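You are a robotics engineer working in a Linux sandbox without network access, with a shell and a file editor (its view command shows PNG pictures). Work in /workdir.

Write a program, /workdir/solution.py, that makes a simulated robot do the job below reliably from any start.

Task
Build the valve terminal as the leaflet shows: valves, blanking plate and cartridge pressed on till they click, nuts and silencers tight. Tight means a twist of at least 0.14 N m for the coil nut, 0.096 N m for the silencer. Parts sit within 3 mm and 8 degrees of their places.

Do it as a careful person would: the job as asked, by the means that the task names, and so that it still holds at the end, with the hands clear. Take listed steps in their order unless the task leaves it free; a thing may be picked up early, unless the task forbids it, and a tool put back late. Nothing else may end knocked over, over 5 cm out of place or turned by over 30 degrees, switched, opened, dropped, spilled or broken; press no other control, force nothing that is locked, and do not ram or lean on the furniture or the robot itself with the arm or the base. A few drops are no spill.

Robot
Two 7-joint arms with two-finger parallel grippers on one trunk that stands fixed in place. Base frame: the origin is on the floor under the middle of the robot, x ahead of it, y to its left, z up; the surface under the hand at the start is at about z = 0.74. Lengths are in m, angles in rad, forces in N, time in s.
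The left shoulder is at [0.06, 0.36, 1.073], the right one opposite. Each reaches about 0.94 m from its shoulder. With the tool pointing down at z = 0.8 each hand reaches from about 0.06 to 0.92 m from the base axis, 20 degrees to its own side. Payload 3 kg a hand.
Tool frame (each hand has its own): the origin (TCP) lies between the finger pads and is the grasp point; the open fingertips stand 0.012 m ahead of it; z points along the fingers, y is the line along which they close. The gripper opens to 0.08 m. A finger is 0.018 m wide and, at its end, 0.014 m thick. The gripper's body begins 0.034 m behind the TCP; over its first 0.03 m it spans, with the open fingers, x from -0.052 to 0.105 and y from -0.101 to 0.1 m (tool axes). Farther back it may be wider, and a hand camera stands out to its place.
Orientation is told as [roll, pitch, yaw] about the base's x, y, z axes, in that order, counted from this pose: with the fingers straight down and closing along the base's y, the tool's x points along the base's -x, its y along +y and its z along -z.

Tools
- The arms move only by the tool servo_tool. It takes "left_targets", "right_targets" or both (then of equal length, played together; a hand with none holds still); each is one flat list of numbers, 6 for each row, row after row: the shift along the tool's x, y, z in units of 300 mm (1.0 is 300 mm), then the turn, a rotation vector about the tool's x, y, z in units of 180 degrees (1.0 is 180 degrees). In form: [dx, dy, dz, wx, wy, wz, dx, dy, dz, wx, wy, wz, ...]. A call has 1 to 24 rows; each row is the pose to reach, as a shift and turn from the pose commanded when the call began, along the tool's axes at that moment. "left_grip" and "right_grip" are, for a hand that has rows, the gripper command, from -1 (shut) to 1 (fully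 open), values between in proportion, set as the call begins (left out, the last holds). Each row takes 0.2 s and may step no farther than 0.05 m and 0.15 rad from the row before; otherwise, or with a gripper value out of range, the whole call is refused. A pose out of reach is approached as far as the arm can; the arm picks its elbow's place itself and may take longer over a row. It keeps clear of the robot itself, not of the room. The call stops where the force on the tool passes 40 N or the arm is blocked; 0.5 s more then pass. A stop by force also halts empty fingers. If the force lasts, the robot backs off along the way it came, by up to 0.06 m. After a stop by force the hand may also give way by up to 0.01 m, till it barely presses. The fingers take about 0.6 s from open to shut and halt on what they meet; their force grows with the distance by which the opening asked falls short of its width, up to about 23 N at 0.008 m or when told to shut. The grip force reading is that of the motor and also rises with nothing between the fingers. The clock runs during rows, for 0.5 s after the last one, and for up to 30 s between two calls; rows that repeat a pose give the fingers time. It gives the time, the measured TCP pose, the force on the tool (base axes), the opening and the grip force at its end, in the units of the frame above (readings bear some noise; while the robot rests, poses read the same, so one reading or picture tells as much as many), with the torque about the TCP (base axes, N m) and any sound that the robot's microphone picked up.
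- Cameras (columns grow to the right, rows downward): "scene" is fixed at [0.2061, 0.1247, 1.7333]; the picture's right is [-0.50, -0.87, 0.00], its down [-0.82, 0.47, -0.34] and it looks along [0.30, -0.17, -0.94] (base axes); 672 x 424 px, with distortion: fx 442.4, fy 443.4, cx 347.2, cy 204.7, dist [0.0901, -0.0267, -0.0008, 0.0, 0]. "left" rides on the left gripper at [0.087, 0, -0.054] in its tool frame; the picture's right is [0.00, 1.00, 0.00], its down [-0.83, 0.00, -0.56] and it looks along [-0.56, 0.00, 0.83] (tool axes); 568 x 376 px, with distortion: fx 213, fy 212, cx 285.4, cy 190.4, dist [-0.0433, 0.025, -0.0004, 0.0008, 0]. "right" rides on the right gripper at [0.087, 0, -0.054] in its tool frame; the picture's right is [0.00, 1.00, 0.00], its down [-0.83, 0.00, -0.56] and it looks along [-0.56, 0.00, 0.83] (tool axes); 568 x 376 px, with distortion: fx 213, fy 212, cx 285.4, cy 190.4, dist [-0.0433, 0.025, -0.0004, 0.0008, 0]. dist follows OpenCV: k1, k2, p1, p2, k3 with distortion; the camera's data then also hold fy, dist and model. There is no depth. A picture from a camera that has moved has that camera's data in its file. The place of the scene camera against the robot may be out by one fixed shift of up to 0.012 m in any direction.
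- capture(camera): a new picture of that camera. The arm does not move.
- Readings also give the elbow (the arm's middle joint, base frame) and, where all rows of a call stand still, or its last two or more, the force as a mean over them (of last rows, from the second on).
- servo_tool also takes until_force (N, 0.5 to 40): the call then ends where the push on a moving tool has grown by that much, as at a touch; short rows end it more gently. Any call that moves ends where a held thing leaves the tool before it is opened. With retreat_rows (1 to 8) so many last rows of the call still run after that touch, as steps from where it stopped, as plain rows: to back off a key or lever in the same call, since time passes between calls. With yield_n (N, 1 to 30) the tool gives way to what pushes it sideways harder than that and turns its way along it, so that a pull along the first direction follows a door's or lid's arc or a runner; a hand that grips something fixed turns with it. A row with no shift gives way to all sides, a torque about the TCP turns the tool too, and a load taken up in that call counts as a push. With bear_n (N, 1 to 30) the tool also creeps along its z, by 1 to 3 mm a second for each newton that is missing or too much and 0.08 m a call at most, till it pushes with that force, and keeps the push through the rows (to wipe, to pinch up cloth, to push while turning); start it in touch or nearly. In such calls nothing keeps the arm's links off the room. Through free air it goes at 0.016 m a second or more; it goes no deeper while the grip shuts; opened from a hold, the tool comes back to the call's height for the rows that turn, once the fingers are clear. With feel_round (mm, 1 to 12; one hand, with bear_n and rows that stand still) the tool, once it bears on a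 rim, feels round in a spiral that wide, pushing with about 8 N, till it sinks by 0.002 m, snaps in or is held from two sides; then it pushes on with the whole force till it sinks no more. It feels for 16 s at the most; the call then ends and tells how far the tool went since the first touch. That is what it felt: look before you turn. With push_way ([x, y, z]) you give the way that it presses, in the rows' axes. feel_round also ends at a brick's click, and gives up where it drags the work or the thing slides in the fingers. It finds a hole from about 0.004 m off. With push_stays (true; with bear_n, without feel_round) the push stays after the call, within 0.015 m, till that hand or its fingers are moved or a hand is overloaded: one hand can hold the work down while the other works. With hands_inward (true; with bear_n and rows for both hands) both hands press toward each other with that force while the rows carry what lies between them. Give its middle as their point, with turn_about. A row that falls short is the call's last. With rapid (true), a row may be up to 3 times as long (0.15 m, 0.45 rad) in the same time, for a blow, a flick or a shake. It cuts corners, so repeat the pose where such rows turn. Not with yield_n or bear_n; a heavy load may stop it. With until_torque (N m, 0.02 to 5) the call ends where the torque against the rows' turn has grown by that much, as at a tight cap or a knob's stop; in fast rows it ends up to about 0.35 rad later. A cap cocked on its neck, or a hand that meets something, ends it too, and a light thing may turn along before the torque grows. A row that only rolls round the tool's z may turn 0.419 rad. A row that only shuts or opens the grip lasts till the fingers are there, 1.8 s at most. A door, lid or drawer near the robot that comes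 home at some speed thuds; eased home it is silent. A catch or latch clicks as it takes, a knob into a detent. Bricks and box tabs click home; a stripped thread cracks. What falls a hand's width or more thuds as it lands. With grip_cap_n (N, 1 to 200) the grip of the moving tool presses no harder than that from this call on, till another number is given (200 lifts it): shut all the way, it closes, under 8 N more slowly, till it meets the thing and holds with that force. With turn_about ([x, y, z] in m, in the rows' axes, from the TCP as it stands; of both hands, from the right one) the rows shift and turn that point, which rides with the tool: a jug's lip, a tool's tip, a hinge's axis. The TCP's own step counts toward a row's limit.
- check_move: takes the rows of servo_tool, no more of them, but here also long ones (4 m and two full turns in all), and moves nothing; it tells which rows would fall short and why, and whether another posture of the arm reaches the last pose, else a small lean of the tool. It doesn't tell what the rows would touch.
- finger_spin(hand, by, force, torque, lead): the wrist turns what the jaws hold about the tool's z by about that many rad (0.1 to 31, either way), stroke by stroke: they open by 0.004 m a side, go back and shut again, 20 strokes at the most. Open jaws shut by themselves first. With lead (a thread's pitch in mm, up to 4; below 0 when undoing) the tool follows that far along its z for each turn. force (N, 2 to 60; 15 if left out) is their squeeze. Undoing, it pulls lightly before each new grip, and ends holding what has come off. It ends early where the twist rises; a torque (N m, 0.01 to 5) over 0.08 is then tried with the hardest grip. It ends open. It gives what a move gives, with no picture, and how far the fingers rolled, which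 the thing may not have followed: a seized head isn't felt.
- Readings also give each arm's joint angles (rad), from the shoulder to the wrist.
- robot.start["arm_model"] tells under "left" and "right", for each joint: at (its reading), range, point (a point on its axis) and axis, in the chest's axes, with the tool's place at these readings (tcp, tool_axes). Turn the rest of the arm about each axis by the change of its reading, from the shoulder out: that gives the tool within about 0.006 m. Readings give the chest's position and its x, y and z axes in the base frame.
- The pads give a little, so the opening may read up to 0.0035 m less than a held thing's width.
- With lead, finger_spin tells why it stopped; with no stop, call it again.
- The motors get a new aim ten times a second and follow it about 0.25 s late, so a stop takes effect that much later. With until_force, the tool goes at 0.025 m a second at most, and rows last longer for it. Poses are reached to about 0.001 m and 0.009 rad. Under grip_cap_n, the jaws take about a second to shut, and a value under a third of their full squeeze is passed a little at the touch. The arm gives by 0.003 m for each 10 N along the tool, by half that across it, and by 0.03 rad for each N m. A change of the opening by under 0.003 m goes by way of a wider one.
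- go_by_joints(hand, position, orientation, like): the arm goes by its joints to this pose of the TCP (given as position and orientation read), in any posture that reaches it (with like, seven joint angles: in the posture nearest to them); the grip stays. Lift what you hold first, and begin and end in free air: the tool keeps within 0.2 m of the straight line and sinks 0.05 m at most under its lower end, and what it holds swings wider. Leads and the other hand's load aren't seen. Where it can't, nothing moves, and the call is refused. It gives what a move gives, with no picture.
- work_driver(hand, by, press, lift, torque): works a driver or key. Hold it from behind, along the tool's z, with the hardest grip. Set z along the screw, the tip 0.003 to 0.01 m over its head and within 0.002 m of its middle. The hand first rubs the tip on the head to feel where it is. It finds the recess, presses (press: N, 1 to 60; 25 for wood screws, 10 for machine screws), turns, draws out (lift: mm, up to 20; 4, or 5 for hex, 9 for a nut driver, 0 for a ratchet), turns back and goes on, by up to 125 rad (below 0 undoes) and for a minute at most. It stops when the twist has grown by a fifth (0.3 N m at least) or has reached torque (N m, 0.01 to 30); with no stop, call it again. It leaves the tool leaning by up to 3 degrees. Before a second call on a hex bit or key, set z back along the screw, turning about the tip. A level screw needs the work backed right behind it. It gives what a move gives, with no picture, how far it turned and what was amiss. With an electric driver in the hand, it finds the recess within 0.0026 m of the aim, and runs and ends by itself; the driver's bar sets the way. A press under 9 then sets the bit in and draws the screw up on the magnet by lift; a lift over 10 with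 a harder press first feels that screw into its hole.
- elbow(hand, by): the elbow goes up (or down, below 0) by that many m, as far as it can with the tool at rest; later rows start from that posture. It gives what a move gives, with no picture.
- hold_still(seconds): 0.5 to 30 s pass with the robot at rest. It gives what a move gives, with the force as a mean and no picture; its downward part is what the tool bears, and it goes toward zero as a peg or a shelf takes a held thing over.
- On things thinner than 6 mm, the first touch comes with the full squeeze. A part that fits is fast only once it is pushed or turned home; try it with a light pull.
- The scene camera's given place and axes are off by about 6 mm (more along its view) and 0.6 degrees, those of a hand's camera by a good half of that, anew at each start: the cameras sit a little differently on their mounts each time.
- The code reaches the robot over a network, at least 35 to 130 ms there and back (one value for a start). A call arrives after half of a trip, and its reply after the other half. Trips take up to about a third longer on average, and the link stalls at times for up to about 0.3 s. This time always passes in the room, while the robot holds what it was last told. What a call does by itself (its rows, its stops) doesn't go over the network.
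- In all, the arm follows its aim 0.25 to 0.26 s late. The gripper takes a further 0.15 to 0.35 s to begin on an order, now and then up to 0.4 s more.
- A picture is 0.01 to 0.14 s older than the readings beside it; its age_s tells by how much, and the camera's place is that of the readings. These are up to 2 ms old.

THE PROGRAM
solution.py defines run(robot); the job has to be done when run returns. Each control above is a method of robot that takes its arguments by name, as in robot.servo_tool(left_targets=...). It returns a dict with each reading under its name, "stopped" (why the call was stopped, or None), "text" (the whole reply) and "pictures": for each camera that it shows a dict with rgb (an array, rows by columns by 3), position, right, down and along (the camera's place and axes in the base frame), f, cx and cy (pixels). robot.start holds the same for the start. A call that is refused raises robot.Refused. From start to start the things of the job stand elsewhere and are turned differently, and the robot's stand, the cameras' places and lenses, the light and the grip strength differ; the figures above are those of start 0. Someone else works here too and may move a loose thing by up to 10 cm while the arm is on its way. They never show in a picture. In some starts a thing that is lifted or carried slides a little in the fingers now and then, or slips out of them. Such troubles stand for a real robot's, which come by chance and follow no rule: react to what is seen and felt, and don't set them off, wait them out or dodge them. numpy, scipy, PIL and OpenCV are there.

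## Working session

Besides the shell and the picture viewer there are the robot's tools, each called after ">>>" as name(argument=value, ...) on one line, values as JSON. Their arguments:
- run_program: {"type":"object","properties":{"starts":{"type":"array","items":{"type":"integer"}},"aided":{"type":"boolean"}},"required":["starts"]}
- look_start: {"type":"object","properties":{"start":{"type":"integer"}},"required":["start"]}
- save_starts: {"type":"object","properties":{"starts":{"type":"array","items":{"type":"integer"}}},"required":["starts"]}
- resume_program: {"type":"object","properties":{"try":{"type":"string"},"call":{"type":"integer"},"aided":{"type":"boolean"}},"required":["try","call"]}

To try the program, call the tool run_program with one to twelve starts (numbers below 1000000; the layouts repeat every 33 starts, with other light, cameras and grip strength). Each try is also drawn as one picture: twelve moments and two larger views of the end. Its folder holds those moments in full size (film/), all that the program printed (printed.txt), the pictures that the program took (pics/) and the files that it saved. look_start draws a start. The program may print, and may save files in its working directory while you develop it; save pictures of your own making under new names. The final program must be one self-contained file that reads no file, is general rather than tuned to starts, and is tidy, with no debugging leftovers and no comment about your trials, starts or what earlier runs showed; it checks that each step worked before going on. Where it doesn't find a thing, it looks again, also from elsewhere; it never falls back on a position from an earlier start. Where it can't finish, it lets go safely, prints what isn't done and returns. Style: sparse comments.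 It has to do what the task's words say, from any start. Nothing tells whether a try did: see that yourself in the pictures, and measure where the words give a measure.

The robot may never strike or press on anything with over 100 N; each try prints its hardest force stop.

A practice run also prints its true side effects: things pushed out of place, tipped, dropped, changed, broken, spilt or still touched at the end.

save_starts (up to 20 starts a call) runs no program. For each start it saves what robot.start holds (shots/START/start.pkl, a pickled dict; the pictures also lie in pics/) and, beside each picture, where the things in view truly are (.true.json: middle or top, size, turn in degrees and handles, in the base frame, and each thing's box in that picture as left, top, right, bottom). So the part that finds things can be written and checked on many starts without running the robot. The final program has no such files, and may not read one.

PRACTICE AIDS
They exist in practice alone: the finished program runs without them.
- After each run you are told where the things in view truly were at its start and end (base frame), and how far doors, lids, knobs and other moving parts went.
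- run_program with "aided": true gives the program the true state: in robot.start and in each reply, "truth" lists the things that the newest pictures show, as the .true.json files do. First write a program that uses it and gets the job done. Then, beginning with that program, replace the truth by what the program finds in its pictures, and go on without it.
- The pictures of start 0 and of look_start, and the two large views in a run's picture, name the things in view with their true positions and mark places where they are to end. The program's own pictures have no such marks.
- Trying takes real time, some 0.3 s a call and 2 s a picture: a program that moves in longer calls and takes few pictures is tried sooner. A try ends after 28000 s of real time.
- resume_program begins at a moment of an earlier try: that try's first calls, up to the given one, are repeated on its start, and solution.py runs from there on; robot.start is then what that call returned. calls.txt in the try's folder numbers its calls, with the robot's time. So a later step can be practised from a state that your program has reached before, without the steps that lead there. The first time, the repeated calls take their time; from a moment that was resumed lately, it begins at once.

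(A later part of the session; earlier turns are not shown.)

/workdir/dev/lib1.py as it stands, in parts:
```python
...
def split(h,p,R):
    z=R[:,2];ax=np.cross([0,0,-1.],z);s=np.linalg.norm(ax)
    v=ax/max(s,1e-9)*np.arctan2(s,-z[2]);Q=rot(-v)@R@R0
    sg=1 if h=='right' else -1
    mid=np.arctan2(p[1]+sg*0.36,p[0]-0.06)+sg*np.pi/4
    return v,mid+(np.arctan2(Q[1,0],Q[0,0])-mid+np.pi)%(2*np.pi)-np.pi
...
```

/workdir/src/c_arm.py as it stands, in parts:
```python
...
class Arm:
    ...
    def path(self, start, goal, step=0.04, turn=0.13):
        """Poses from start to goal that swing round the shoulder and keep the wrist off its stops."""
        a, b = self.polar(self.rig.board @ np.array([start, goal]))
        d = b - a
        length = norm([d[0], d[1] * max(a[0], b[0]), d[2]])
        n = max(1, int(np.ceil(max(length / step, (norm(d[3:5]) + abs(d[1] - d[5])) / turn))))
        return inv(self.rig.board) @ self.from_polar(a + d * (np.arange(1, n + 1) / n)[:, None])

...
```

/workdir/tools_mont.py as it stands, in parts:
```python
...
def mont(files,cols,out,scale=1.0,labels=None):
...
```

View /workdir/tmp/m.png

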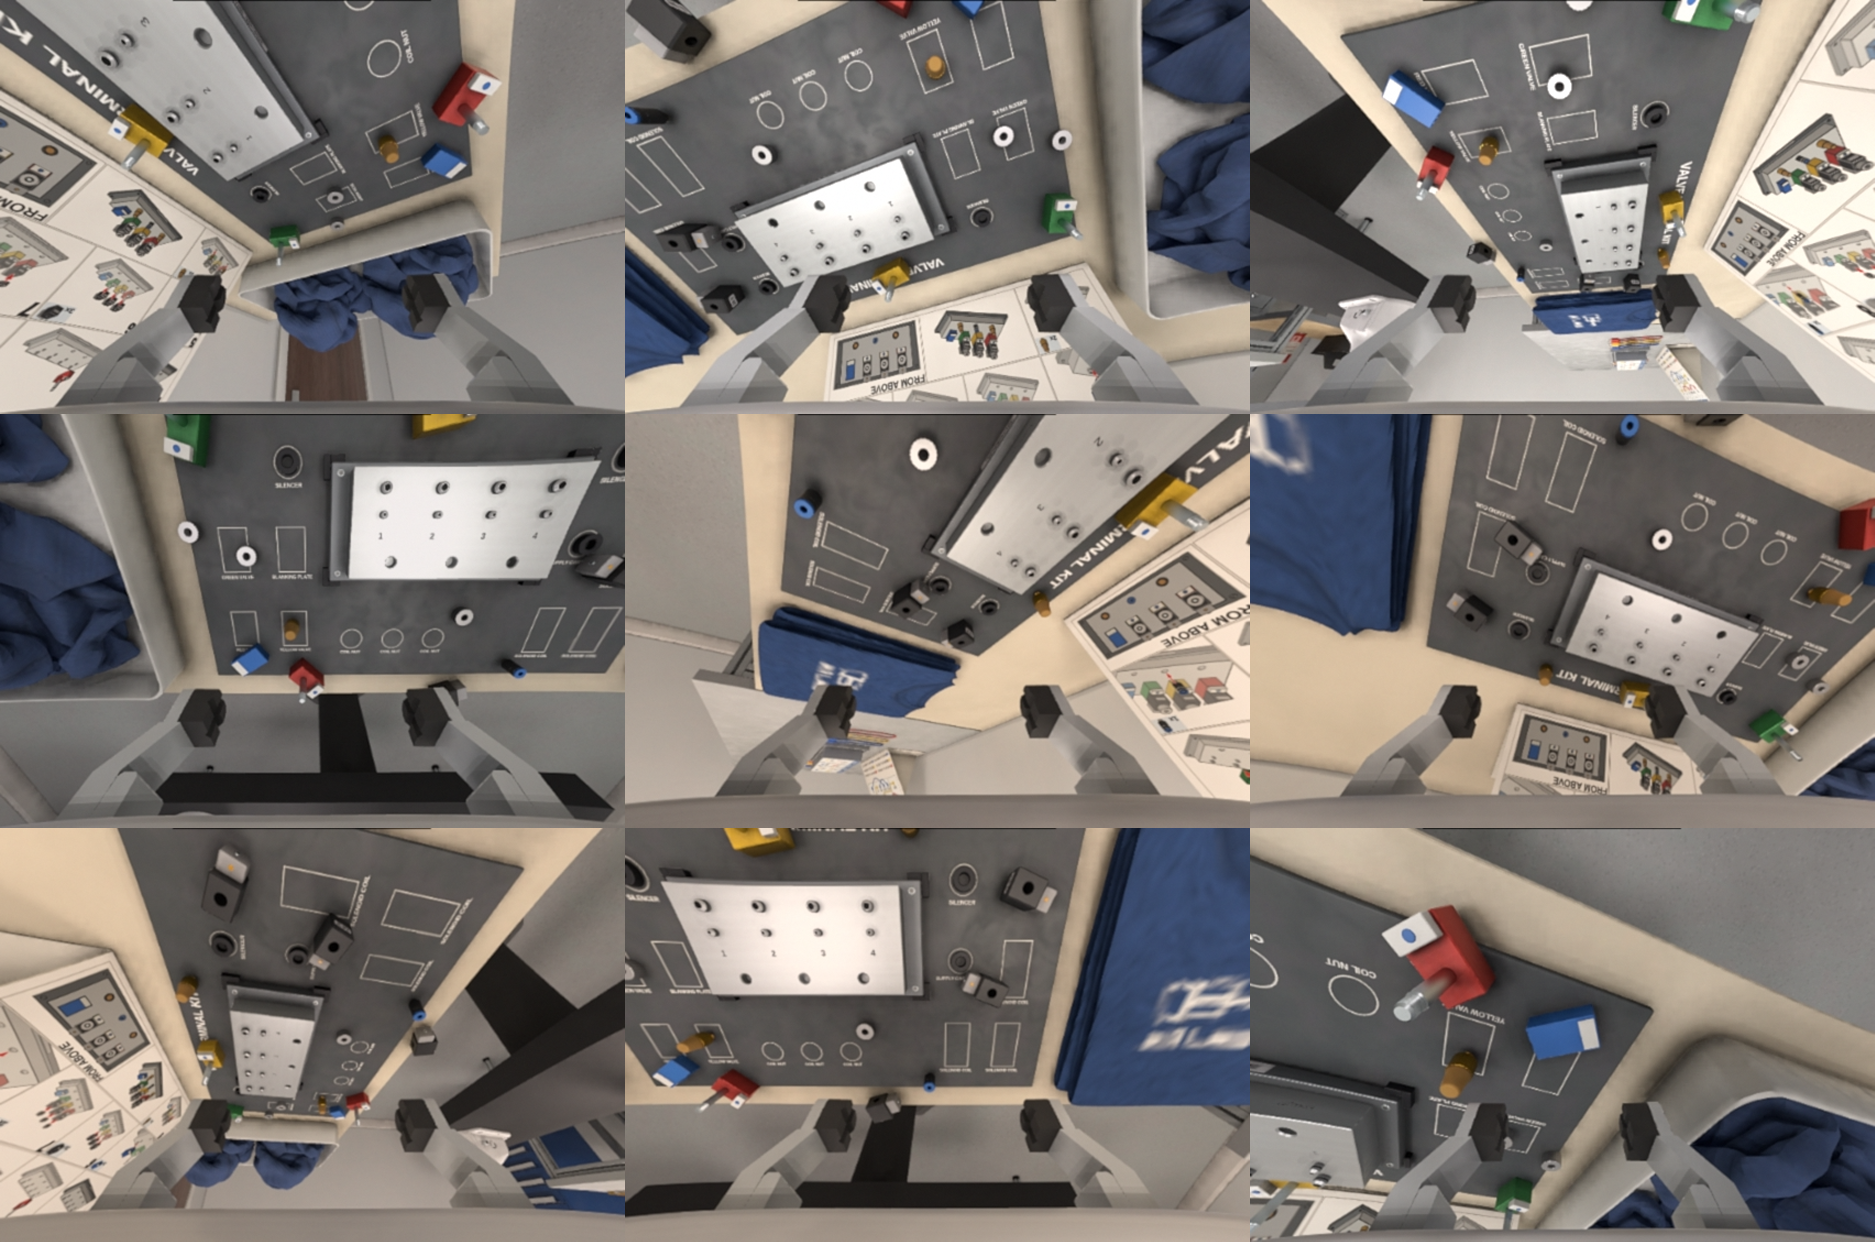

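```bash
cd /workdir && ls -la . src dev data && cat src/a_geom.py
```

```text
.:
total 64
drwxr-xr-x 10 agent agent  4096 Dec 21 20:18 .
drwxr-xr-x 22 root  root   4096 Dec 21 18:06 ..
drwxr-xr-x  2 agent agent  4096 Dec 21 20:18 data
drwxr-xr-x  2 agent agent  4096 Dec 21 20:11 dev
drwxr-xr-x  2 agent agent  4096 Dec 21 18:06 pics
drwxr-xr-x 35 agent agent  4096 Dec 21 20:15 runs
drwxr-xr-x 42 agent agent  4096 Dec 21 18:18 shots
-rw-r--r--  1 agent agent 14027 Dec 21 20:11 solution.py
drwxr-xr-x  2 agent agent  4096 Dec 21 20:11 src
drwxr-xr-x  3 agent agent  4096 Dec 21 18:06 start0
drwxr-xr-x  2 agent agent  4096 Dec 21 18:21 tmp
-rw-r--r--  1 agent agent   651 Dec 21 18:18 tools_mont.py
-rw-r--r--  1 agent agent   743 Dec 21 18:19 tr.py

data:
total 147732
drwxr-xr-x  2 agent agent     4096 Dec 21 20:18 .
drwxr-xr-x 10 agent agent     4096 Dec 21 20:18 ..
-rw-r--r--  1 agent agent 18236661 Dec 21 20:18 0.pkl
-rw-r--r--  1 agent agent 18236405 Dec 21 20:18 1.pkl
-rw-r--r--  1 agent agent 16948760 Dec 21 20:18 19.pkl
-rw-r--r--  1 agent agent 16948935 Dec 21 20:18 3.pkl
-rw-r--r--  1 agent agent 14373652 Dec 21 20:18 4.pkl
-rw-r--r--  1 agent agent 16305215 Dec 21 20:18 5.pkl
-rw-r--r--  1 agent agent 18236362 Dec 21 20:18 6.pkl
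-rw-r--r--  1 agent agent 16949070 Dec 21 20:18 7.pkl
-rw-r--r--  1 agent agent 15017322 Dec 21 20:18 8.pkl

dev:
total 84
drwxr-xr-x  2 agent agent 4096 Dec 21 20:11 .
drwxr-xr-x 10 agent agent 4096 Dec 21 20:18 ..
-rw-r--r--  1 agent agent 4663 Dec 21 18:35 ba.py
-rw-r--r--  1 agent agent 1425 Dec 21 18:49 ba2.py
-rw-r--r--  1 agent agent  727 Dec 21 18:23 chk.py
-rw-r--r--  1 agent agent 3000 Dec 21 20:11 collect.py
-rw-r--r--  1 agent agent 1562 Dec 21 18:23 leaf.py
-rw-r--r--  1 agent agent 2274 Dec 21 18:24 lib0.py
-rw-r--r--  1 agent agent 4620 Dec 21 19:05 lib1.py
-rw-r--r--  1 agent agent  176 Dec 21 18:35 m37.npy
-rw-r--r--  1 agent agent  176 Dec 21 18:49 m70.npy
-rw-r--r--  1 agent agent 1970 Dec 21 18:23 man.pkl
-rw-r--r--  1 agent agent 1417 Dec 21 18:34 mos.py
-rw-r--r--  1 agent agent  955 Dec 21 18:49 ov.py
-rw-r--r--  1 agent agent  969 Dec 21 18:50 ov2.py
-rw-r--r--  1 agent agent  909 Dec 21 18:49 shapes0.py
-rw-r--r--  1 agent agent 4771 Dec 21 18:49 tracks.pkl
-rw-r--r--  1 agent agent 2912 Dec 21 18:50 v0.py

src:
total 24
drwxr-xr-x  2 agent agent 4096 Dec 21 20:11 .
drwxr-xr-x 10 agent agent 4096 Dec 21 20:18 ..
-rw-r--r--  1 agent agent 4947 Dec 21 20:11 a_geom.py
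-rw-r--r--  1 agent agent 6080 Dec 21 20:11 c_arm.py
import re

import cv2
import numpy as np
from scipy.spatial import ConvexHull
from scipy.spatial.transform import Rotation

MM = 0.001
DEG = np.pi / 180
X, Y, Z = np.eye(3)
DOWN = np.diag([-1.0, 1.0, -1.0])
SIDE = {"left": 1, "right": -1}
norm = np.linalg.norm


# ---------------------------------------------------------------- geometry

def rot(v):
    return Rotation.from_rotvec(v).as_matrix()


def rotvec(R):
    return Rotation.from_matrix(R).as_rotvec()


def unit(v):
    return v / np.maximum(norm(v, axis=-1, keepdims=True), 1e-12)


def wrap(a):
    return (a + np.pi) % (2 * np.pi) - np.pi


def swing(a, b):
    """Rotation vector of the shortest turn from direction a to direction b."""
    axis = np.cross(a, b)
    return unit(axis) * np.arctan2(norm(axis, axis=-1), np.sum(a * b, axis=-1))[..., None]


def frame(p=(0, 0, 0), R=np.eye(3)):
    p, R = np.asarray(p, float), np.asarray(R, float)
    T = np.zeros(np.broadcast_shapes(p.shape[:-1], R.shape[:-2]) + (4, 4))
    T[..., :3, :3], T[..., :3, 3], T[..., 3, 3] = R, p, 1
    return T


def inv(T):
    return np.linalg.inv(T)


def apply(T, P):
    if T.ndim == 2:
        return P @ T[:3, :3].T + T[:3, 3]
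    return P @ np.swapaxes(T[..., :3, :3], -1, -2) + T[..., None, :3, 3]


def nudge(T, d, about=(0, 0, 0)):
    """T shifted by d[:3] and turned by d[3:] round its own point `about`, both in the outer axes."""
    c = apply(T, np.asarray(about, float))
    R = rot(d[3:])
    return frame(c + d[:3] - R @ c, R) @ T


def shifted(T, d):
    return frame(d) @ T


def tilt_of(T):
    return np.arccos(np.clip(T[..., 2, 2], -1, 1))


class Solid:
    """A convex piece with one paint."""

    def __init__(self, corners, paint=None):
        hull = ConvexHull(corners)
        self.paint, self.corners = paint, corners[hull.vertices]
        self.triangles, self.facing = corners[hull.simplices], hull.equations[:, :3]
        _, first = np.unique(np.round(hull.equations, 5) + 0.0, axis=0, return_index=True)
        self.planes = hull.equations[first]
        self.edges = [(*corners[np.delete(hull.simplices[i], k)], self.facing[i], self.facing[j])
                      for i, near in enumerate(hull.neighbors) for k, j in enumerate(near)
                      if i < j and self.facing[i] @ self.facing[j] < 0.9999]

    def gap(self, P):
        return (P @ self.planes[:, :3].T + self.planes[:, 3]).max(-1)

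    def entry(self, eye, D):
        """Where the rays eye + t D enter the solid: t (inf for a miss) and the face's number."""
        slope = D @ self.planes[:, :3].T
        slope[np.abs(slope) < 1e-12] = 1e-12
        t = -(self.planes[:, :3] @ eye + self.planes[:, 3]) / slope
        front = np.where(slope < 0, t, -np.inf)
        near, far = front.max(-1), np.where(slope > 0, t, np.inf).min(-1)
        return np.where((near < far) & (near > 0), near, np.inf), front.argmax(-1)


def box(xs, ys, zs, paint=None, bevel=0.0):
    lo, hi = np.array([xs, ys, zs], float).T
    signs = np.array([[a, b, c] for a in (-1, 1) for b in (-1, 1) for c in (-1, 1)])
    halves = [(hi - lo) / 2 - bevel * (1 - axis) for axis in np.eye(3)[:3 if bevel else 1]]
    return Solid(np.vstack([(hi + lo) / 2 + signs * half for half in halves]) * MM, paint)


def turned(profile, paint=None, at=(0, 0), sides=20):
    """A solid of revolution from (height, radius) pairs."""
    a = (np.arange(sides) + 0.5) * 2 * np.pi / sides
    ring = np.c_[np.cos(a), np.sin(a)] / np.cos(np.pi / sides) ** 0.67
    return Solid(np.vstack([np.c_[at + r * ring, np.full(sides, z)] for z, r in profile]) * MM, paint)


def along(a, b, step):
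    n = max(1, round(norm(b - a) / step))
    return a + (b - a) * ((np.arange(n) + 0.5) / n)[:, None]


class Shape:
    """A union of solids, with points on its edges and on its skin."""

    def __init__(self, solids, step=2 * MM):
        self.solids = solids
        self.corners = np.vstack([s.corners for s in solids])
        self.middle = (self.corners.min(0) + self.corners.max(0)) / 2
        self.radius = norm(self.corners - self.middle, axis=1).max()
        rows = np.array([(p, unit(b - a), n, m) for s in solids for a, b, n, m in s.edges for p in along(a, b, step)])
        self.edge = rows[self.gap(rows[:, 0]) > -0.05 * MM]

    def gap(self, P):
        return np.min([s.gap(P) for s in self.solids], axis=0)

    def hides(self, eye, P):
        D = P - eye
        reach = 1 - 0.6 * MM / norm(D, axis=-1)
        return np.any([s.entry(eye, D)[0] < reach for s in self.solids], axis=0)

    def outline(self, eye):
        """Points and tangents of the contours and sharp creases seen from eye."""
        P, T, n, m = self.edge.transpose(1, 0, 2)
        look = unit(eye - P)
        a, b = np.sum(n * look, 1), np.sum(m * look, 1)
        keep = (a * b < 0) | ((np.minimum(a, b) > 0.15) & (np.sum(n * m, 1) < 0.5))
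        P, T = P[keep], T[keep]
        seen = ~self.hides(eye, P)
        return P[seen], T[seen]
```

```bash
cd /workdir && cat src/c_arm.py && cat dev/collect.py
```

```text
# ---------------------------------------------------------------- arms

def attitude(yaw, pitch=0.0):
    """Tool axes, fingers down; a positive pitch swings the fingers away from the hand camera."""
    yaw, pitch = np.broadcast_arrays(np.asarray(yaw, float), np.asarray(pitch, float))
    return rot(yaw[..., None] * Z) @ rot(-pitch[..., None] * Y) @ DOWN


class Rig:
    """The link to the robot. Poses are kept in the frame of the kit board."""

    def __init__(self, robot):
        self.robot, self.readings, self.sounds = robot, dict(robot.start), []
        self.board = np.eye(4)
        self.arms = {name: Arm(self, name) for name in SIDE}

    def call(self, control, **arguments):
        reply = getattr(self.robot, control)(**arguments)
        self.readings.update(reply)
        for line in reply["text"].splitlines():
            if line.startswith("heard"):
                self.sounds += re.findall(r"snap|click|pop|crack|thud", line)
        return reply


class Arm:
    def __init__(self, rig, name):
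        self.rig, self.name, self.side = rig, name, SIDE[name]
        start = rig.robot.start
        model = start["arm_model"][name]
        chest = frame(start["chest position"], Rotation.from_matrix(np.transpose(start["chest axes"])).as_matrix())
        self.at, self.range = np.array(model["at"]), np.array(model["range"])
        self.points = apply(chest, np.array(model["point"]))
        self.axes = unit(np.array(model["axis"]) @ chest[:3, :3].T)
        self.tool = chest @ frame(model["tcp"], Rotation.from_matrix(np.transpose(model["tool_axes"])).as_matrix())
        self.shoulder, self.sense = self.points[0], np.sign(self.axes[0, 2])

    def read(self, what):
        return np.array(self.rig.readings[f"{self.name}_{what}"], float)

    @property
    def pose(self):
        R = Rotation.from_euler("xyz", self.read("orientation")).as_matrix() @ DOWN
        return inv(self.rig.board) @ frame(self.read("position"), R)

    @property
    def width(self):
        return float(self.read("width"))

    def chain(self, q):
        """Joint points, joint axes and the tool's pose, in the base frame."""
        T = np.tile(np.eye(4), (len(q), 1, 1))
        points, axes = np.zeros((2, len(q), 7, 3))
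        for i, (p, a) in enumerate(zip(self.points, self.axes)):
            points[:, i], axes[:, i] = T[:, :3, :3] @ p + T[:, :3, 3], T[:, :3, :3] @ a
            R = rot((q[:, i] - self.at[i])[:, None] * a)
            T = T @ frame(p - R @ p, R)
        return points, axes, T @ self.tool

    def polar(self, T):
        """Radius and bearing from the shoulder, height, lean and wrist roll of poses in the base frame."""
        d = T[..., :3, 3] - self.shoulder
        bearing = np.arctan2(d[..., 1], d[..., 0])
        lean = swing(-Z, T[..., :3, 2])
        level = rot(-lean) @ T[..., :3, :3] @ DOWN
        middle = self.sense * self.range[6].mean()
        roll = middle + wrap(bearing - np.arctan2(level[..., 1, 0], level[..., 0, 0]) - middle)
        return np.stack([norm(d[..., :2], axis=-1), bearing, d[..., 2], lean[..., 0], lean[..., 1], roll], -1)

    def from_polar(self, c):
        radius, bearing, height, roll = c[:, 0], c[:, 1], c[:, 2], c[:, 5]
        p = self.shoulder + np.c_[radius * np.cos(bearing), radius * np.sin(bearing), height]
        return frame(p, rot(np.c_[c[:, 3:5], 0 * roll]) @ attitude(bearing - roll))

    def solve(self, poses):
        """Elbow-up postures for tool poses, and which of them are reached well inside the joint ranges."""
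        goal = self.rig.board @ poses
        c = self.polar(goal)
        q = np.tile([0.0, 0.3, 0.0, 1.9, 0.0, 0.95, 0.0], (len(goal), 1))
        q[:, 0], q[:, 6] = self.sense * c[:, 1], self.sense * c[:, 5]
        low, high = self.range[:, 0] + 0.15, self.range[:, 1] - 0.15
        low[3] = 0.75
        for _ in range(14):
            points, axes, T = self.chain(q)
            turn = rotvec(goal[:, :3, :3] @ np.swapaxes(T[:, :3, :3], 1, 2))
            miss = np.c_[goal[:, :3, 3] - T[:, :3, 3], 0.2 * turn]
            J = np.concatenate([np.cross(axes, T[:, None, :3, 3] - points), 0.2 * axes], 2)
            J[:, 2] = 0
            step = (J @ np.linalg.solve(np.swapaxes(J, 1, 2) @ J + 1e-4 * np.eye(6), miss[..., None]))[..., 0]
            q = np.clip(q + step / np.maximum(1, np.abs(step).max(1, keepdims=True) / 0.5), low, high)
        return q, norm(miss, axis=1) < 0.5 * MM

    def path(self, start, goal, step=0.04, turn=0.13):
        """Poses from start to goal that swing round the shoulder and keep the wrist off its stops."""
        a, b = self.polar(self.rig.board @ np.array([start, goal]))
        d = b - a
        length = norm([d[0], d[1] * max(a[0], b[0]), d[2]])
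        n = max(1, int(np.ceil(max(length / step, (norm(d[3:5]) + abs(d[1] - d[5])) / turn))))
        return inv(self.rig.board) @ self.from_polar(a + d * (np.arange(1, n + 1) / n)[:, None])

    def play(self, poses, opening=None, **options):
        """Runs through the poses, counted from the measured one; returns the last reply."""
        poses, origin = list(poses), self.pose
        if opening is not None:
            options[f"{self.name}_grip"] = float(np.clip(opening / 0.04 - 1, -1, 1))
        while True:
            steps, poses = inv(origin) @ np.array(poses[:24]), poses[24:]
            rows = np.c_[steps[:, :3, 3] / 0.3, rotvec(steps[:, :3, :3]) / np.pi]
            reply = self.rig.call("servo_tool", **{f"{self.name}_targets": rows.ravel().tolist()}, **options)
            if reply["stopped"] or not poses:
                return reply
            origin = origin @ steps[-1]

    def miss(self, goal):
        d = inv(self.pose) @ goal
        return norm(d[:3, 3]), norm(rotvec(d[:3, :3]))

    def gaze(self, target, distance, yaw, slant):
        """The tool pose from which the hand camera sees target, slant off the vertical."""
        R = attitude(yaw, slant - 20 * DEG)
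        sight = R @ np.array([-np.sin(20 * DEG), 0, np.cos(20 * DEG)])
        return frame(target - distance * sight - R @ CAMERA_AT, R)

CAMERA_AT = np.array([0.087, 0, -0.054])
import pickle
def run(robot):
    rig=Rig(robot);log=[];out=open('exp.txt','w')
    def P(*a): print(*a,file=out,flush=True)
    np.set_printoptions(precision=3,suppress=True,linewidth=200)
    things={}
    def note(r):
        for t in r.get('truth',[]): things[(t['name'],tuple(np.round(t['centre'],2)))]=t
    note(robot.start)
    M=[t for t in things.values() if t['name']=='valve manifold']
    M=M[0]['centre'] if M else np.add([t for t in things.values() if t['name']=='valve kit board'][0]['centre'],[0.035,0,0])
    rig.board=frame([M[0],M[1],0.748])
    rng=np.random.default_rng(int(robot.start['pictures']['scene']['rgb'].astype(int).sum()))
    def go(a,T,tag,opening=None):
        q,ok=a.solve(T[None])
        t0=rig.readings['time_s']
        r=a.play(list(a.path(a.pose,T,0.045,0.28))+[T],opening,rapid=True)
        P(tag,a.name,ok[0],'dt %.1f'%(r['time_s']-t0),'miss',np.array(a.miss(T))*1000,'dq',a.read('joint angles')-q[0],r['stopped'])
    def snap(a,tag,**k):
        r=rig.call('capture',camera=a.name);note(r)
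        log.append(dict(tag=tag,cam=a.name,pic=r['pictures'][a.name],truth=r.get('truth'),pose=rig.board@a.pose,width=a.width,**k))
    def park(a): go(a,frame([0.47-M[0],a.side*0.45,0.40],attitude(0)),'park')
    for name in ('left','right'):
        a=rig.arms[name];s=a.side
        if name=='left': park(rig.arms['right'])
        for yaw,slant in ((60*s,35),(-20*s,8),(-100*s,35),(-180*s,10)):
            c=np.array([[-0.04+dx,s*0.14,0] for dx in (0,0.03,-0.03,0.06,-0.06,0.1)])
            T=np.array([a.gaze(p,0.28,(yaw+dy)*DEG,slant*DEG) for dy in (0,-20*s,20*s) for p in c]);ok=a.solve(T)[1]
            if not ok.any(): P('unreachable',name,yaw);continue
            go(a,T[ok.argmax()],'survey');snap(a,'survey')
        parts=[t for t in things.values() if 'tilt' in t and max(t['size'])<0.08 and (t['centre'][1]-M[1])*s>=0]
        for t in sorted(parts,key=lambda t:t['centre'][0]):
            c=np.array(t['centre'])-rig.board[:3,3]
            T=np.array([frame([c[0],c[1],max(0.085,t['foot_top_z'][1]-0.748+0.04)],attitude(y,p)) for p in (0,0.25,-0.25) for y in rng.uniform(-3.2,3.2,12)])
            cam=apply(T,np.array([[0.105,0,-0.034],[0,0.1,-0.034],[0,-0.1,-0.034]]))
            ok=a.solve(T)[1]&(cam[...,0].max(1)<0.2)&(cam[...,1].max(1)<0.34)
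            if ok.any():
                T0=T[ok.argmax()];go(a,shifted(T0,[0,0,0.06]),'over',0.05);go(a,T0,'down');snap(a,'pre',part=t);go(a,shifted(T0,[0,0,0.06]),'up')
            else: P('unreachable part',t['name'],c)
            if t['tilt']>2:
                T=np.array([a.gaze(c,0.19,y,25*DEG) for y in rng.uniform(0,6.28)+np.array([0,2.1,4.2,1,3.1,5.2])]);ok=a.solve(T)[1]&(T[:,0,3]<0.14)
                for T0 in T[ok][:2]: go(a,T0,'extra',0.08);snap(a,'extra',part=t)
        a.play([a.pose],0.08)
        if name=='left': park(a)
    pickle.dump(dict(log=log,things=list(things.values()),M=M,start=robot.start),open('data.pkl','wb'))
```

```bash
cd /workdir && cat dev/v0.py && cat dev/shapes0.py && cat tr.py tools_mont.py
```

```text
class View:
    def __init__(self, picture, mount=np.eye(4)):
        self.rgb = picture["rgb"].astype(np.float32)
        self.f = np.array([picture["f"], picture["fy"]])
        self.c = np.array([picture["cx"], picture["cy"]])
        self.dist = np.asarray(picture["dist"], float)
        axes = Rotation.from_matrix(np.array([picture[k] for k in ("right", "down", "along")]).T)
        self.given = frame(picture["position"], axes.as_matrix())
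        self.pose = self.given @ mount
    def project(self, P, pose=None):
        pose = self.pose if pose is None else pose
        q = (P - pose[:3, 3]) @ pose[:3, :3]
        depth = np.maximum(q[..., 2], 1e-3)
        x, y = np.clip(q[..., 0] / depth, -3, 3), np.clip(q[..., 1] / depth, -3, 3)
        k1, k2, p1, p2, k3 = self.dist
        r = x * x + y * y
        d = 1 + r * (k1 + r * (k2 + r * k3))
        return np.stack([x * d + 2 * p1 * x * y + p2 * (r + 2 * x * x),
                         y * d + 2 * p2 * x * y + p1 * (r + 2 * y * y)], -1) * self.f + self.c
    def sample(self, uv, image=None):
        return cv2.remap(self.rgb if image is None else image, uv.astype(np.float32), None, cv2.INTER_CUBIC, borderMode=cv2.BORDER_REPLICATE)
    def edges(self, P, T, reach, lines=False):
        uv = self.project(P)
        t = unit(self.project(P + T * 0.2 * MM) - uv)
        n = t[:, ::-1] * [1, -1]
        s = np.arange(-np.ceil(reach) - 2, np.ceil(reach) + 2.1, 0.5)
        grid = uv[:, None] + s[:, None] * n[:, None]
        cut = sum(self.sample(grid + k * t[:, None]) for k in (-1, 0, 1)) / 3
        if lines:
            g = (2 * cut[:, 3:-3] - cut[:, :-6] - cut[:, 6:]).mean(-1) / 2
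        else:
            g = norm(cut[:, 5:-1] + cut[:, 4:-2] - cut[:, 2:-4] - cut[:, 1:-5], axis=-1) / 3.5
        s = s[4:-4]
        a, b, c = g[:, :-2], g[:, 1:-1], g[:, 2:]
        merit = np.where((b >= a) & (b > c) & (b>0), np.sqrt(np.abs(b)) * np.exp(-0.5 * (s / reach) ** 2), 0)
        i, k = np.arange(len(P)), merit.argmax(1)
        a, b, c = a[i, k], b[i, k], c[i, k]
        offset = s[k] + 0.25 * (a - c) / np.minimum(a - 2 * b + c, -1e-6)
        weight = (merit[i, k] > 0) * b ** 2 / (b ** 2 + 5 ** 2)
        return n, np.sum(n * uv, 1) + offset, weight
def fit(views,sh,T,free=(0,1,5)):
    for reach in (4,3,2,1.5,1.5):
        D=[]
        for v in views:
            P,Tn=sh.outline(apply(inv(T),v.pose[:3,3]));D.append((v,P,*v.edges(apply(T,P),Tn@T[:3,:3].T,reach)))
        f=lambda d:np.concatenate([np.sum(v.project(apply(nudge(T,d),P))*n,1)-e for v,P,n,e,w in D])
        w=np.concatenate([d[4] for d in D]);x=np.zeros(6)
        J=np.array([(f(np.eye(6)[k]*1e-5)-f(x))/1e-5 for k in free]).T;r0=f(x);y=np.zeros(len(free))
        for it in range(5):
            r=r0+J@y;ww=w/(1+(r/(reach/3))**2);y=-np.linalg.solve(J.T@(J*ww[:,None])+np.eye(len(free))*10,J.T@(ww*r0))
        x[list(free)]=y;T=nudge(T,x)
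    return T
def valve(paint):
    return Shape([box((-22,22),(-13,13),(0,24),paint,0),box((-22,-10),(-12,12),(24,30),'white'),
        turned([(30,2.5),(30.3,2.5)],'blue',(-16,0),12),turned([(24,4.5),(56,4.5)],'steel',(5,0)),turned([(56,4),(64,4),(65,3)],'steel',(5,0))])
SH=dict(valve=valve('red'),
 plate=Shape([box((-22,22),(-13,13),(0,16),'blue'),box((-21,-11),(-12,12),(16,16.5),'white')]),
 coil=Shape([box((-16,16),(-13,13),(0,32),'black',1.5),box((16,30),(-10,10),(4,26),'grey',1),turned([(-.1,5),(32.1,5)],'hole'),turned([(26,2),(26.5,2)],'orange',(23,0),12)]),
 nut=Shape([turned([(0,11),(12,11)],'steel'),turned([(-.1,4.3),(12.1,4.3)],'hole')]),
 sil=Shape([turned([(0,5),(7,5)],'brass'),turned([(7,9.3),(19,9.3)],'brass'),turned([(19,8),(37,6.5)],'bronze')]),
 cart=Shape([turned([(0,5),(8,5)],'steel'),turned([(8,7.8),(27,7.8)],'black'),turned([(27,7.8),(31,7.8)],'blue'),turned([(30,3),(31.1,3)],'hole')]))
import json,glob,numpy as np
def truth(i):
    out={}
    for c in ['scene','right','left']:
        for t in json.load(open(f'shots/{i}/pics/000_{c}.true.json'))['things']:
            out[(t['name'],tuple(t['centre']))]=t
    return list(out.values())
if __name__=='__main__':
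  for i in range(40):
    T=truth(i)
    m=([t for t in T if t['name']=='valve manifold'] or [dict(centre=None,yaw=None)])[0]
    b=([t for t in T if t['name']=='valve kit board']or [dict(centre=[0,0],yaw=None)])[0]
    odd=[(t['name'],t['centre'],t['yaw'],t['tilt']) for t in T if t.get('tilt',0)>2]
    print(i,len([t for t in T if 'shirt' not in t['name']]),m['centre'],m['yaw'],b['centre'][:2],odd)
  print(set(t['name'] for i in range(40) for t in truth(i)))
import cv2,sys,numpy as np
def mont(files,cols,out,scale=1.0,labels=None):
    ims=[cv2.imread(f) if isinstance(f,str) else f for f in files]
    ims=[cv2.resize(i,None,fx=scale,fy=scale,interpolation=cv2.INTER_AREA if scale<1 else cv2.INTER_CUBIC) for i in ims]
    h=max(i.shape[0] for i in ims);w=max(i.shape[1] for i in ims)
    rows=(len(ims)+cols-1)//cols
    M=np.zeros((rows*h,cols*w,3),np.uint8)
    for k,i in enumerate(ims):
        M[k//cols*h:k//cols*h+i.shape[0],k%cols*w:k%cols*w+i.shape[1]]=i
        if labels is not None: cv2.putText(M,str(labels[k]),(k%cols*w+4,k//cols*h+16),0,0.5,(0,255,255),1,cv2.LINE_AA)
    cv2.imwrite(out,M)
```

```bash
cd /workdir && cat > dev/show.py <<'EOF'
import pickle,sys,cv2,numpy as np
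sys.path.insert(0,'.')
from tools_mont import mont
d=pickle.load(open(f'data/{sys.argv[1]}.pkl','rb'))
idx=[int(a) for a in sys.argv[2].split(',')]
sc=float(sys.argv[3]) if len(sys.argv)>3 else 1
print([(i,l['tag'],l.get('part',{}).get('name')) for i,l in enumerate(d['log'])])
mont([d['log'][i]['pic']['rgb'][...,::-1].copy() for i in idx],int(sys.argv[4]) if len(sys.argv)>4 else 2,'tmp/m.png',sc,idx)
EOF
python dev/show.py 0 1,3,4,5 1.6; python - <<'EOF'
import pickle
d=pickle.load(open('/workdir/data/0.pkl','rb'))
for t in d['things']: print(t)
print(d['log'][0]['pic'].keys())
print({k:v for k,v in d['log'][0]['pic'].items() if k!='rgb'})
EOF
```

```text
[(0, 'survey', None), (1, 'survey', None), (2, 'survey', None), (3, 'survey', None), (4, 'pre', 'red valve'), (5, 'pre', 'coil nut'), (6, 'pre', 'yellow valve'), (7, 'pre', 'coil nut'), (8, 'pre', 'silencer'), (9, 'pre', 'blanking plate'), (10, 'extra', 'blanking plate'), (11, 'extra', 'blanking plate'), (12, 'pre', 'coil nut'), (13, 'survey', None), (14, 'survey', None), (15, 'survey', None), (16, 'survey', None), (17, 'pre', 'solenoid coil'), (18, 'extra', 'solenoid coil'), (19, 'extra', 'solenoid coil'), (20, 'pre', 'supply cartridge'), (21, 'pre', 'solenoid coil'), (22, 'pre', 'solenoid coil'), (23, 'pre', 'green valve'), (24, 'pre', 'silencer')]
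{'name': 'solenoid coil', 'centre': [0.425, -0.143, 0.76], 'size': [0.026, 0.046, 0.032], 'yaw': 59.0, 'tilt': 15, 'foot_top_z': [0.738, 0.783]}
{'name': 'solenoid coil', 'centre': [0.544, -0.06, 0.764], 'size': [0.026, 0.046, 0.032], 'yaw': -165.0, 'tilt': 0, 'foot_top_z': [0.748, 0.78]}
{'name': 'solenoid coil', 'centre': [0.646, -0.156, 0.764], 'size': [0.026, 0.046, 0.032], 'yaw': -178.0, 'tilt': 0, 'foot_top_z': [0.748, 0.78]}
{'name': 'red valve', 'centre': [0.451, 0.047, 0.781], 'size': [0.026, 0.044, 0.065], 'yaw': 138.0, 'tilt': 0, 'foot_top_z': [0.748, 0.813]}
{'name': 'yellow valve', 'centre': [0.486, 0.226, 0.781], 'size': [0.026, 0.044, 0.065], 'yaw': 150.0, 'tilt': 0, 'foot_top_z': [0.748, 0.813]}
{'name': 'green valve', 'centre': [0.745, 0.002, 0.781], 'size': [0.026, 0.044, 0.065], 'yaw': -89.0, 'tilt': 0, 'foot_top_z': [0.748, 0.813]}
{'name': 'coil nut', 'centre': [0.452, 0.153, 0.754], 'size': [0.022, 0.022, 0.012], 'yaw': -134.0, 'tilt': 0, 'foot_top_z': [0.748, 0.76]}
{'name': 'coil nut', 'centre': [0.495, 0.107, 0.754], 'size': [0.022, 0.022, 0.012], 'yaw': 41.0, 'tilt': 0, 'foot_top_z': [0.748, 0.76]}
{'name': 'coil nut', 'centre': [0.739, 0.13, 0.754], 'size': [0.022, 0.022, 0.012], 'yaw': -66.0, 'tilt': 0, 'foot_top_z': [0.748, 0.76]}
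{'name': 'blanking plate', 'centre': [0.691, 0.297, 0.755], 'size': [0.026, 0.044, 0.017], 'yaw': -113.0, 'tilt': 19, 'foot_top_z': [0.74, 0.769]}
{'name': 'silencer', 'centre': [0.57, 0.162, 0.766], 'size': [0.019, 0.019, 0.037], 'yaw': 8.0, 'tilt': 0, 'foot_top_z': [0.748, 0.785]}
{'name': 'silencer', 'centre': [0.77, -0.212, 0.766], 'size': [0.019, 0.019, 0.037], 'yaw': 6.0, 'tilt': 0, 'foot_top_z': [0.748, 0.785]}
{'name': 'supply cartridge', 'centre': [0.497, -0.099, 0.763], 'size': [0.016, 0.016, 0.031], 'yaw': 83.0, 'tilt': 0, 'foot_top_z': [0.748, 0.779]}
{'name': 'valve manifold', 'centre': [0.641, 0.01, 0.77], 'size': [0.244, 0.116, 0.045], 'yaw': -90.0, 'tilt': 0, 'foot_top_z': [0.748, 0.793]}
{'name': 'lab shirt', 'centre': [0.557, 0.491, 0.79], 'corners': [[0.477, 0.396, 0.749], [0.603, 0.374, 0.754], [0.644, 0.577, 0.812], [0.462, 0.593, 0.759]], 'top_z': 0.885}
{'name': 'valve kit board', 'centre': [0.606, 0.01, 0.748], 'size': [0.56, 0.33, 0.016], 'yaw': -90.0, 'tilt': 0, 'foot_top_z': [0.74, 0.756]}
{'name': 'valve kit leaflet', 'centre': [0.905, -0.01, 0.873], 'size': [0.42, 0.193, 0.265], 'yaw': -88.0, 'tilt': 0, 'foot_top_z': [0.74, 1.005]}
{'name': 'folded lab shirt', 'centre': [0.605, -0.444, 0.769], 'size': [0.286, 0.372, 0.02], 'yaw': -89.0, 'tilt': 0, 'foot_top_z': [0.76, 0.779]}
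{'name': 'wash basket', 'centre': [0.671, 0.485, 0.77], 'size': [0.3, 0.46, 0.06], 'yaw': 90.0, 'tilt': 0, 'foot_top_z': [0.74, 0.8]}
{'name': 'lab shirt', 'centre': [0.777, 0.492, 0.79], 'corners': [[0.697, 0.396, 0.749], [0.823, 0.374, 0.754], [0.864, 0.578, 0.811], [0.682, 0.594, 0.759]], 'top_z': 0.885}
{'name': 'folded lab shirt', 'centre': [0.622, -0.439, 0.749], 'size': [0.286, 0.372, 0.02], 'yaw': -91.0, 'tilt': 0, 'foot_top_z': [0.736, 0.762]}
dict_keys(['position', 'right', 'down', 'along', 'f', 'cx', 'cy', 'fy', 'dist', 'model', 'age_s', 'rgb'])
{'position': array([0.5208, 0.0101, 0.9777]), 'right': array([-0.8672,  0.4978, -0.0023]), 'down': array([0.3226, 0.5657, 0.7589]), 'along': array([ 0.3791,  0.6575, -0.6512]), 'f': 213.0, 'cx': 285.4, 'cy': 190.4, 'fy': 212.0, 'dist': array([-0.0433,  0.025 , -0.0004,  0.0008,  0.    ]), 'model': 'radial', 'age_s': 0.031}
```

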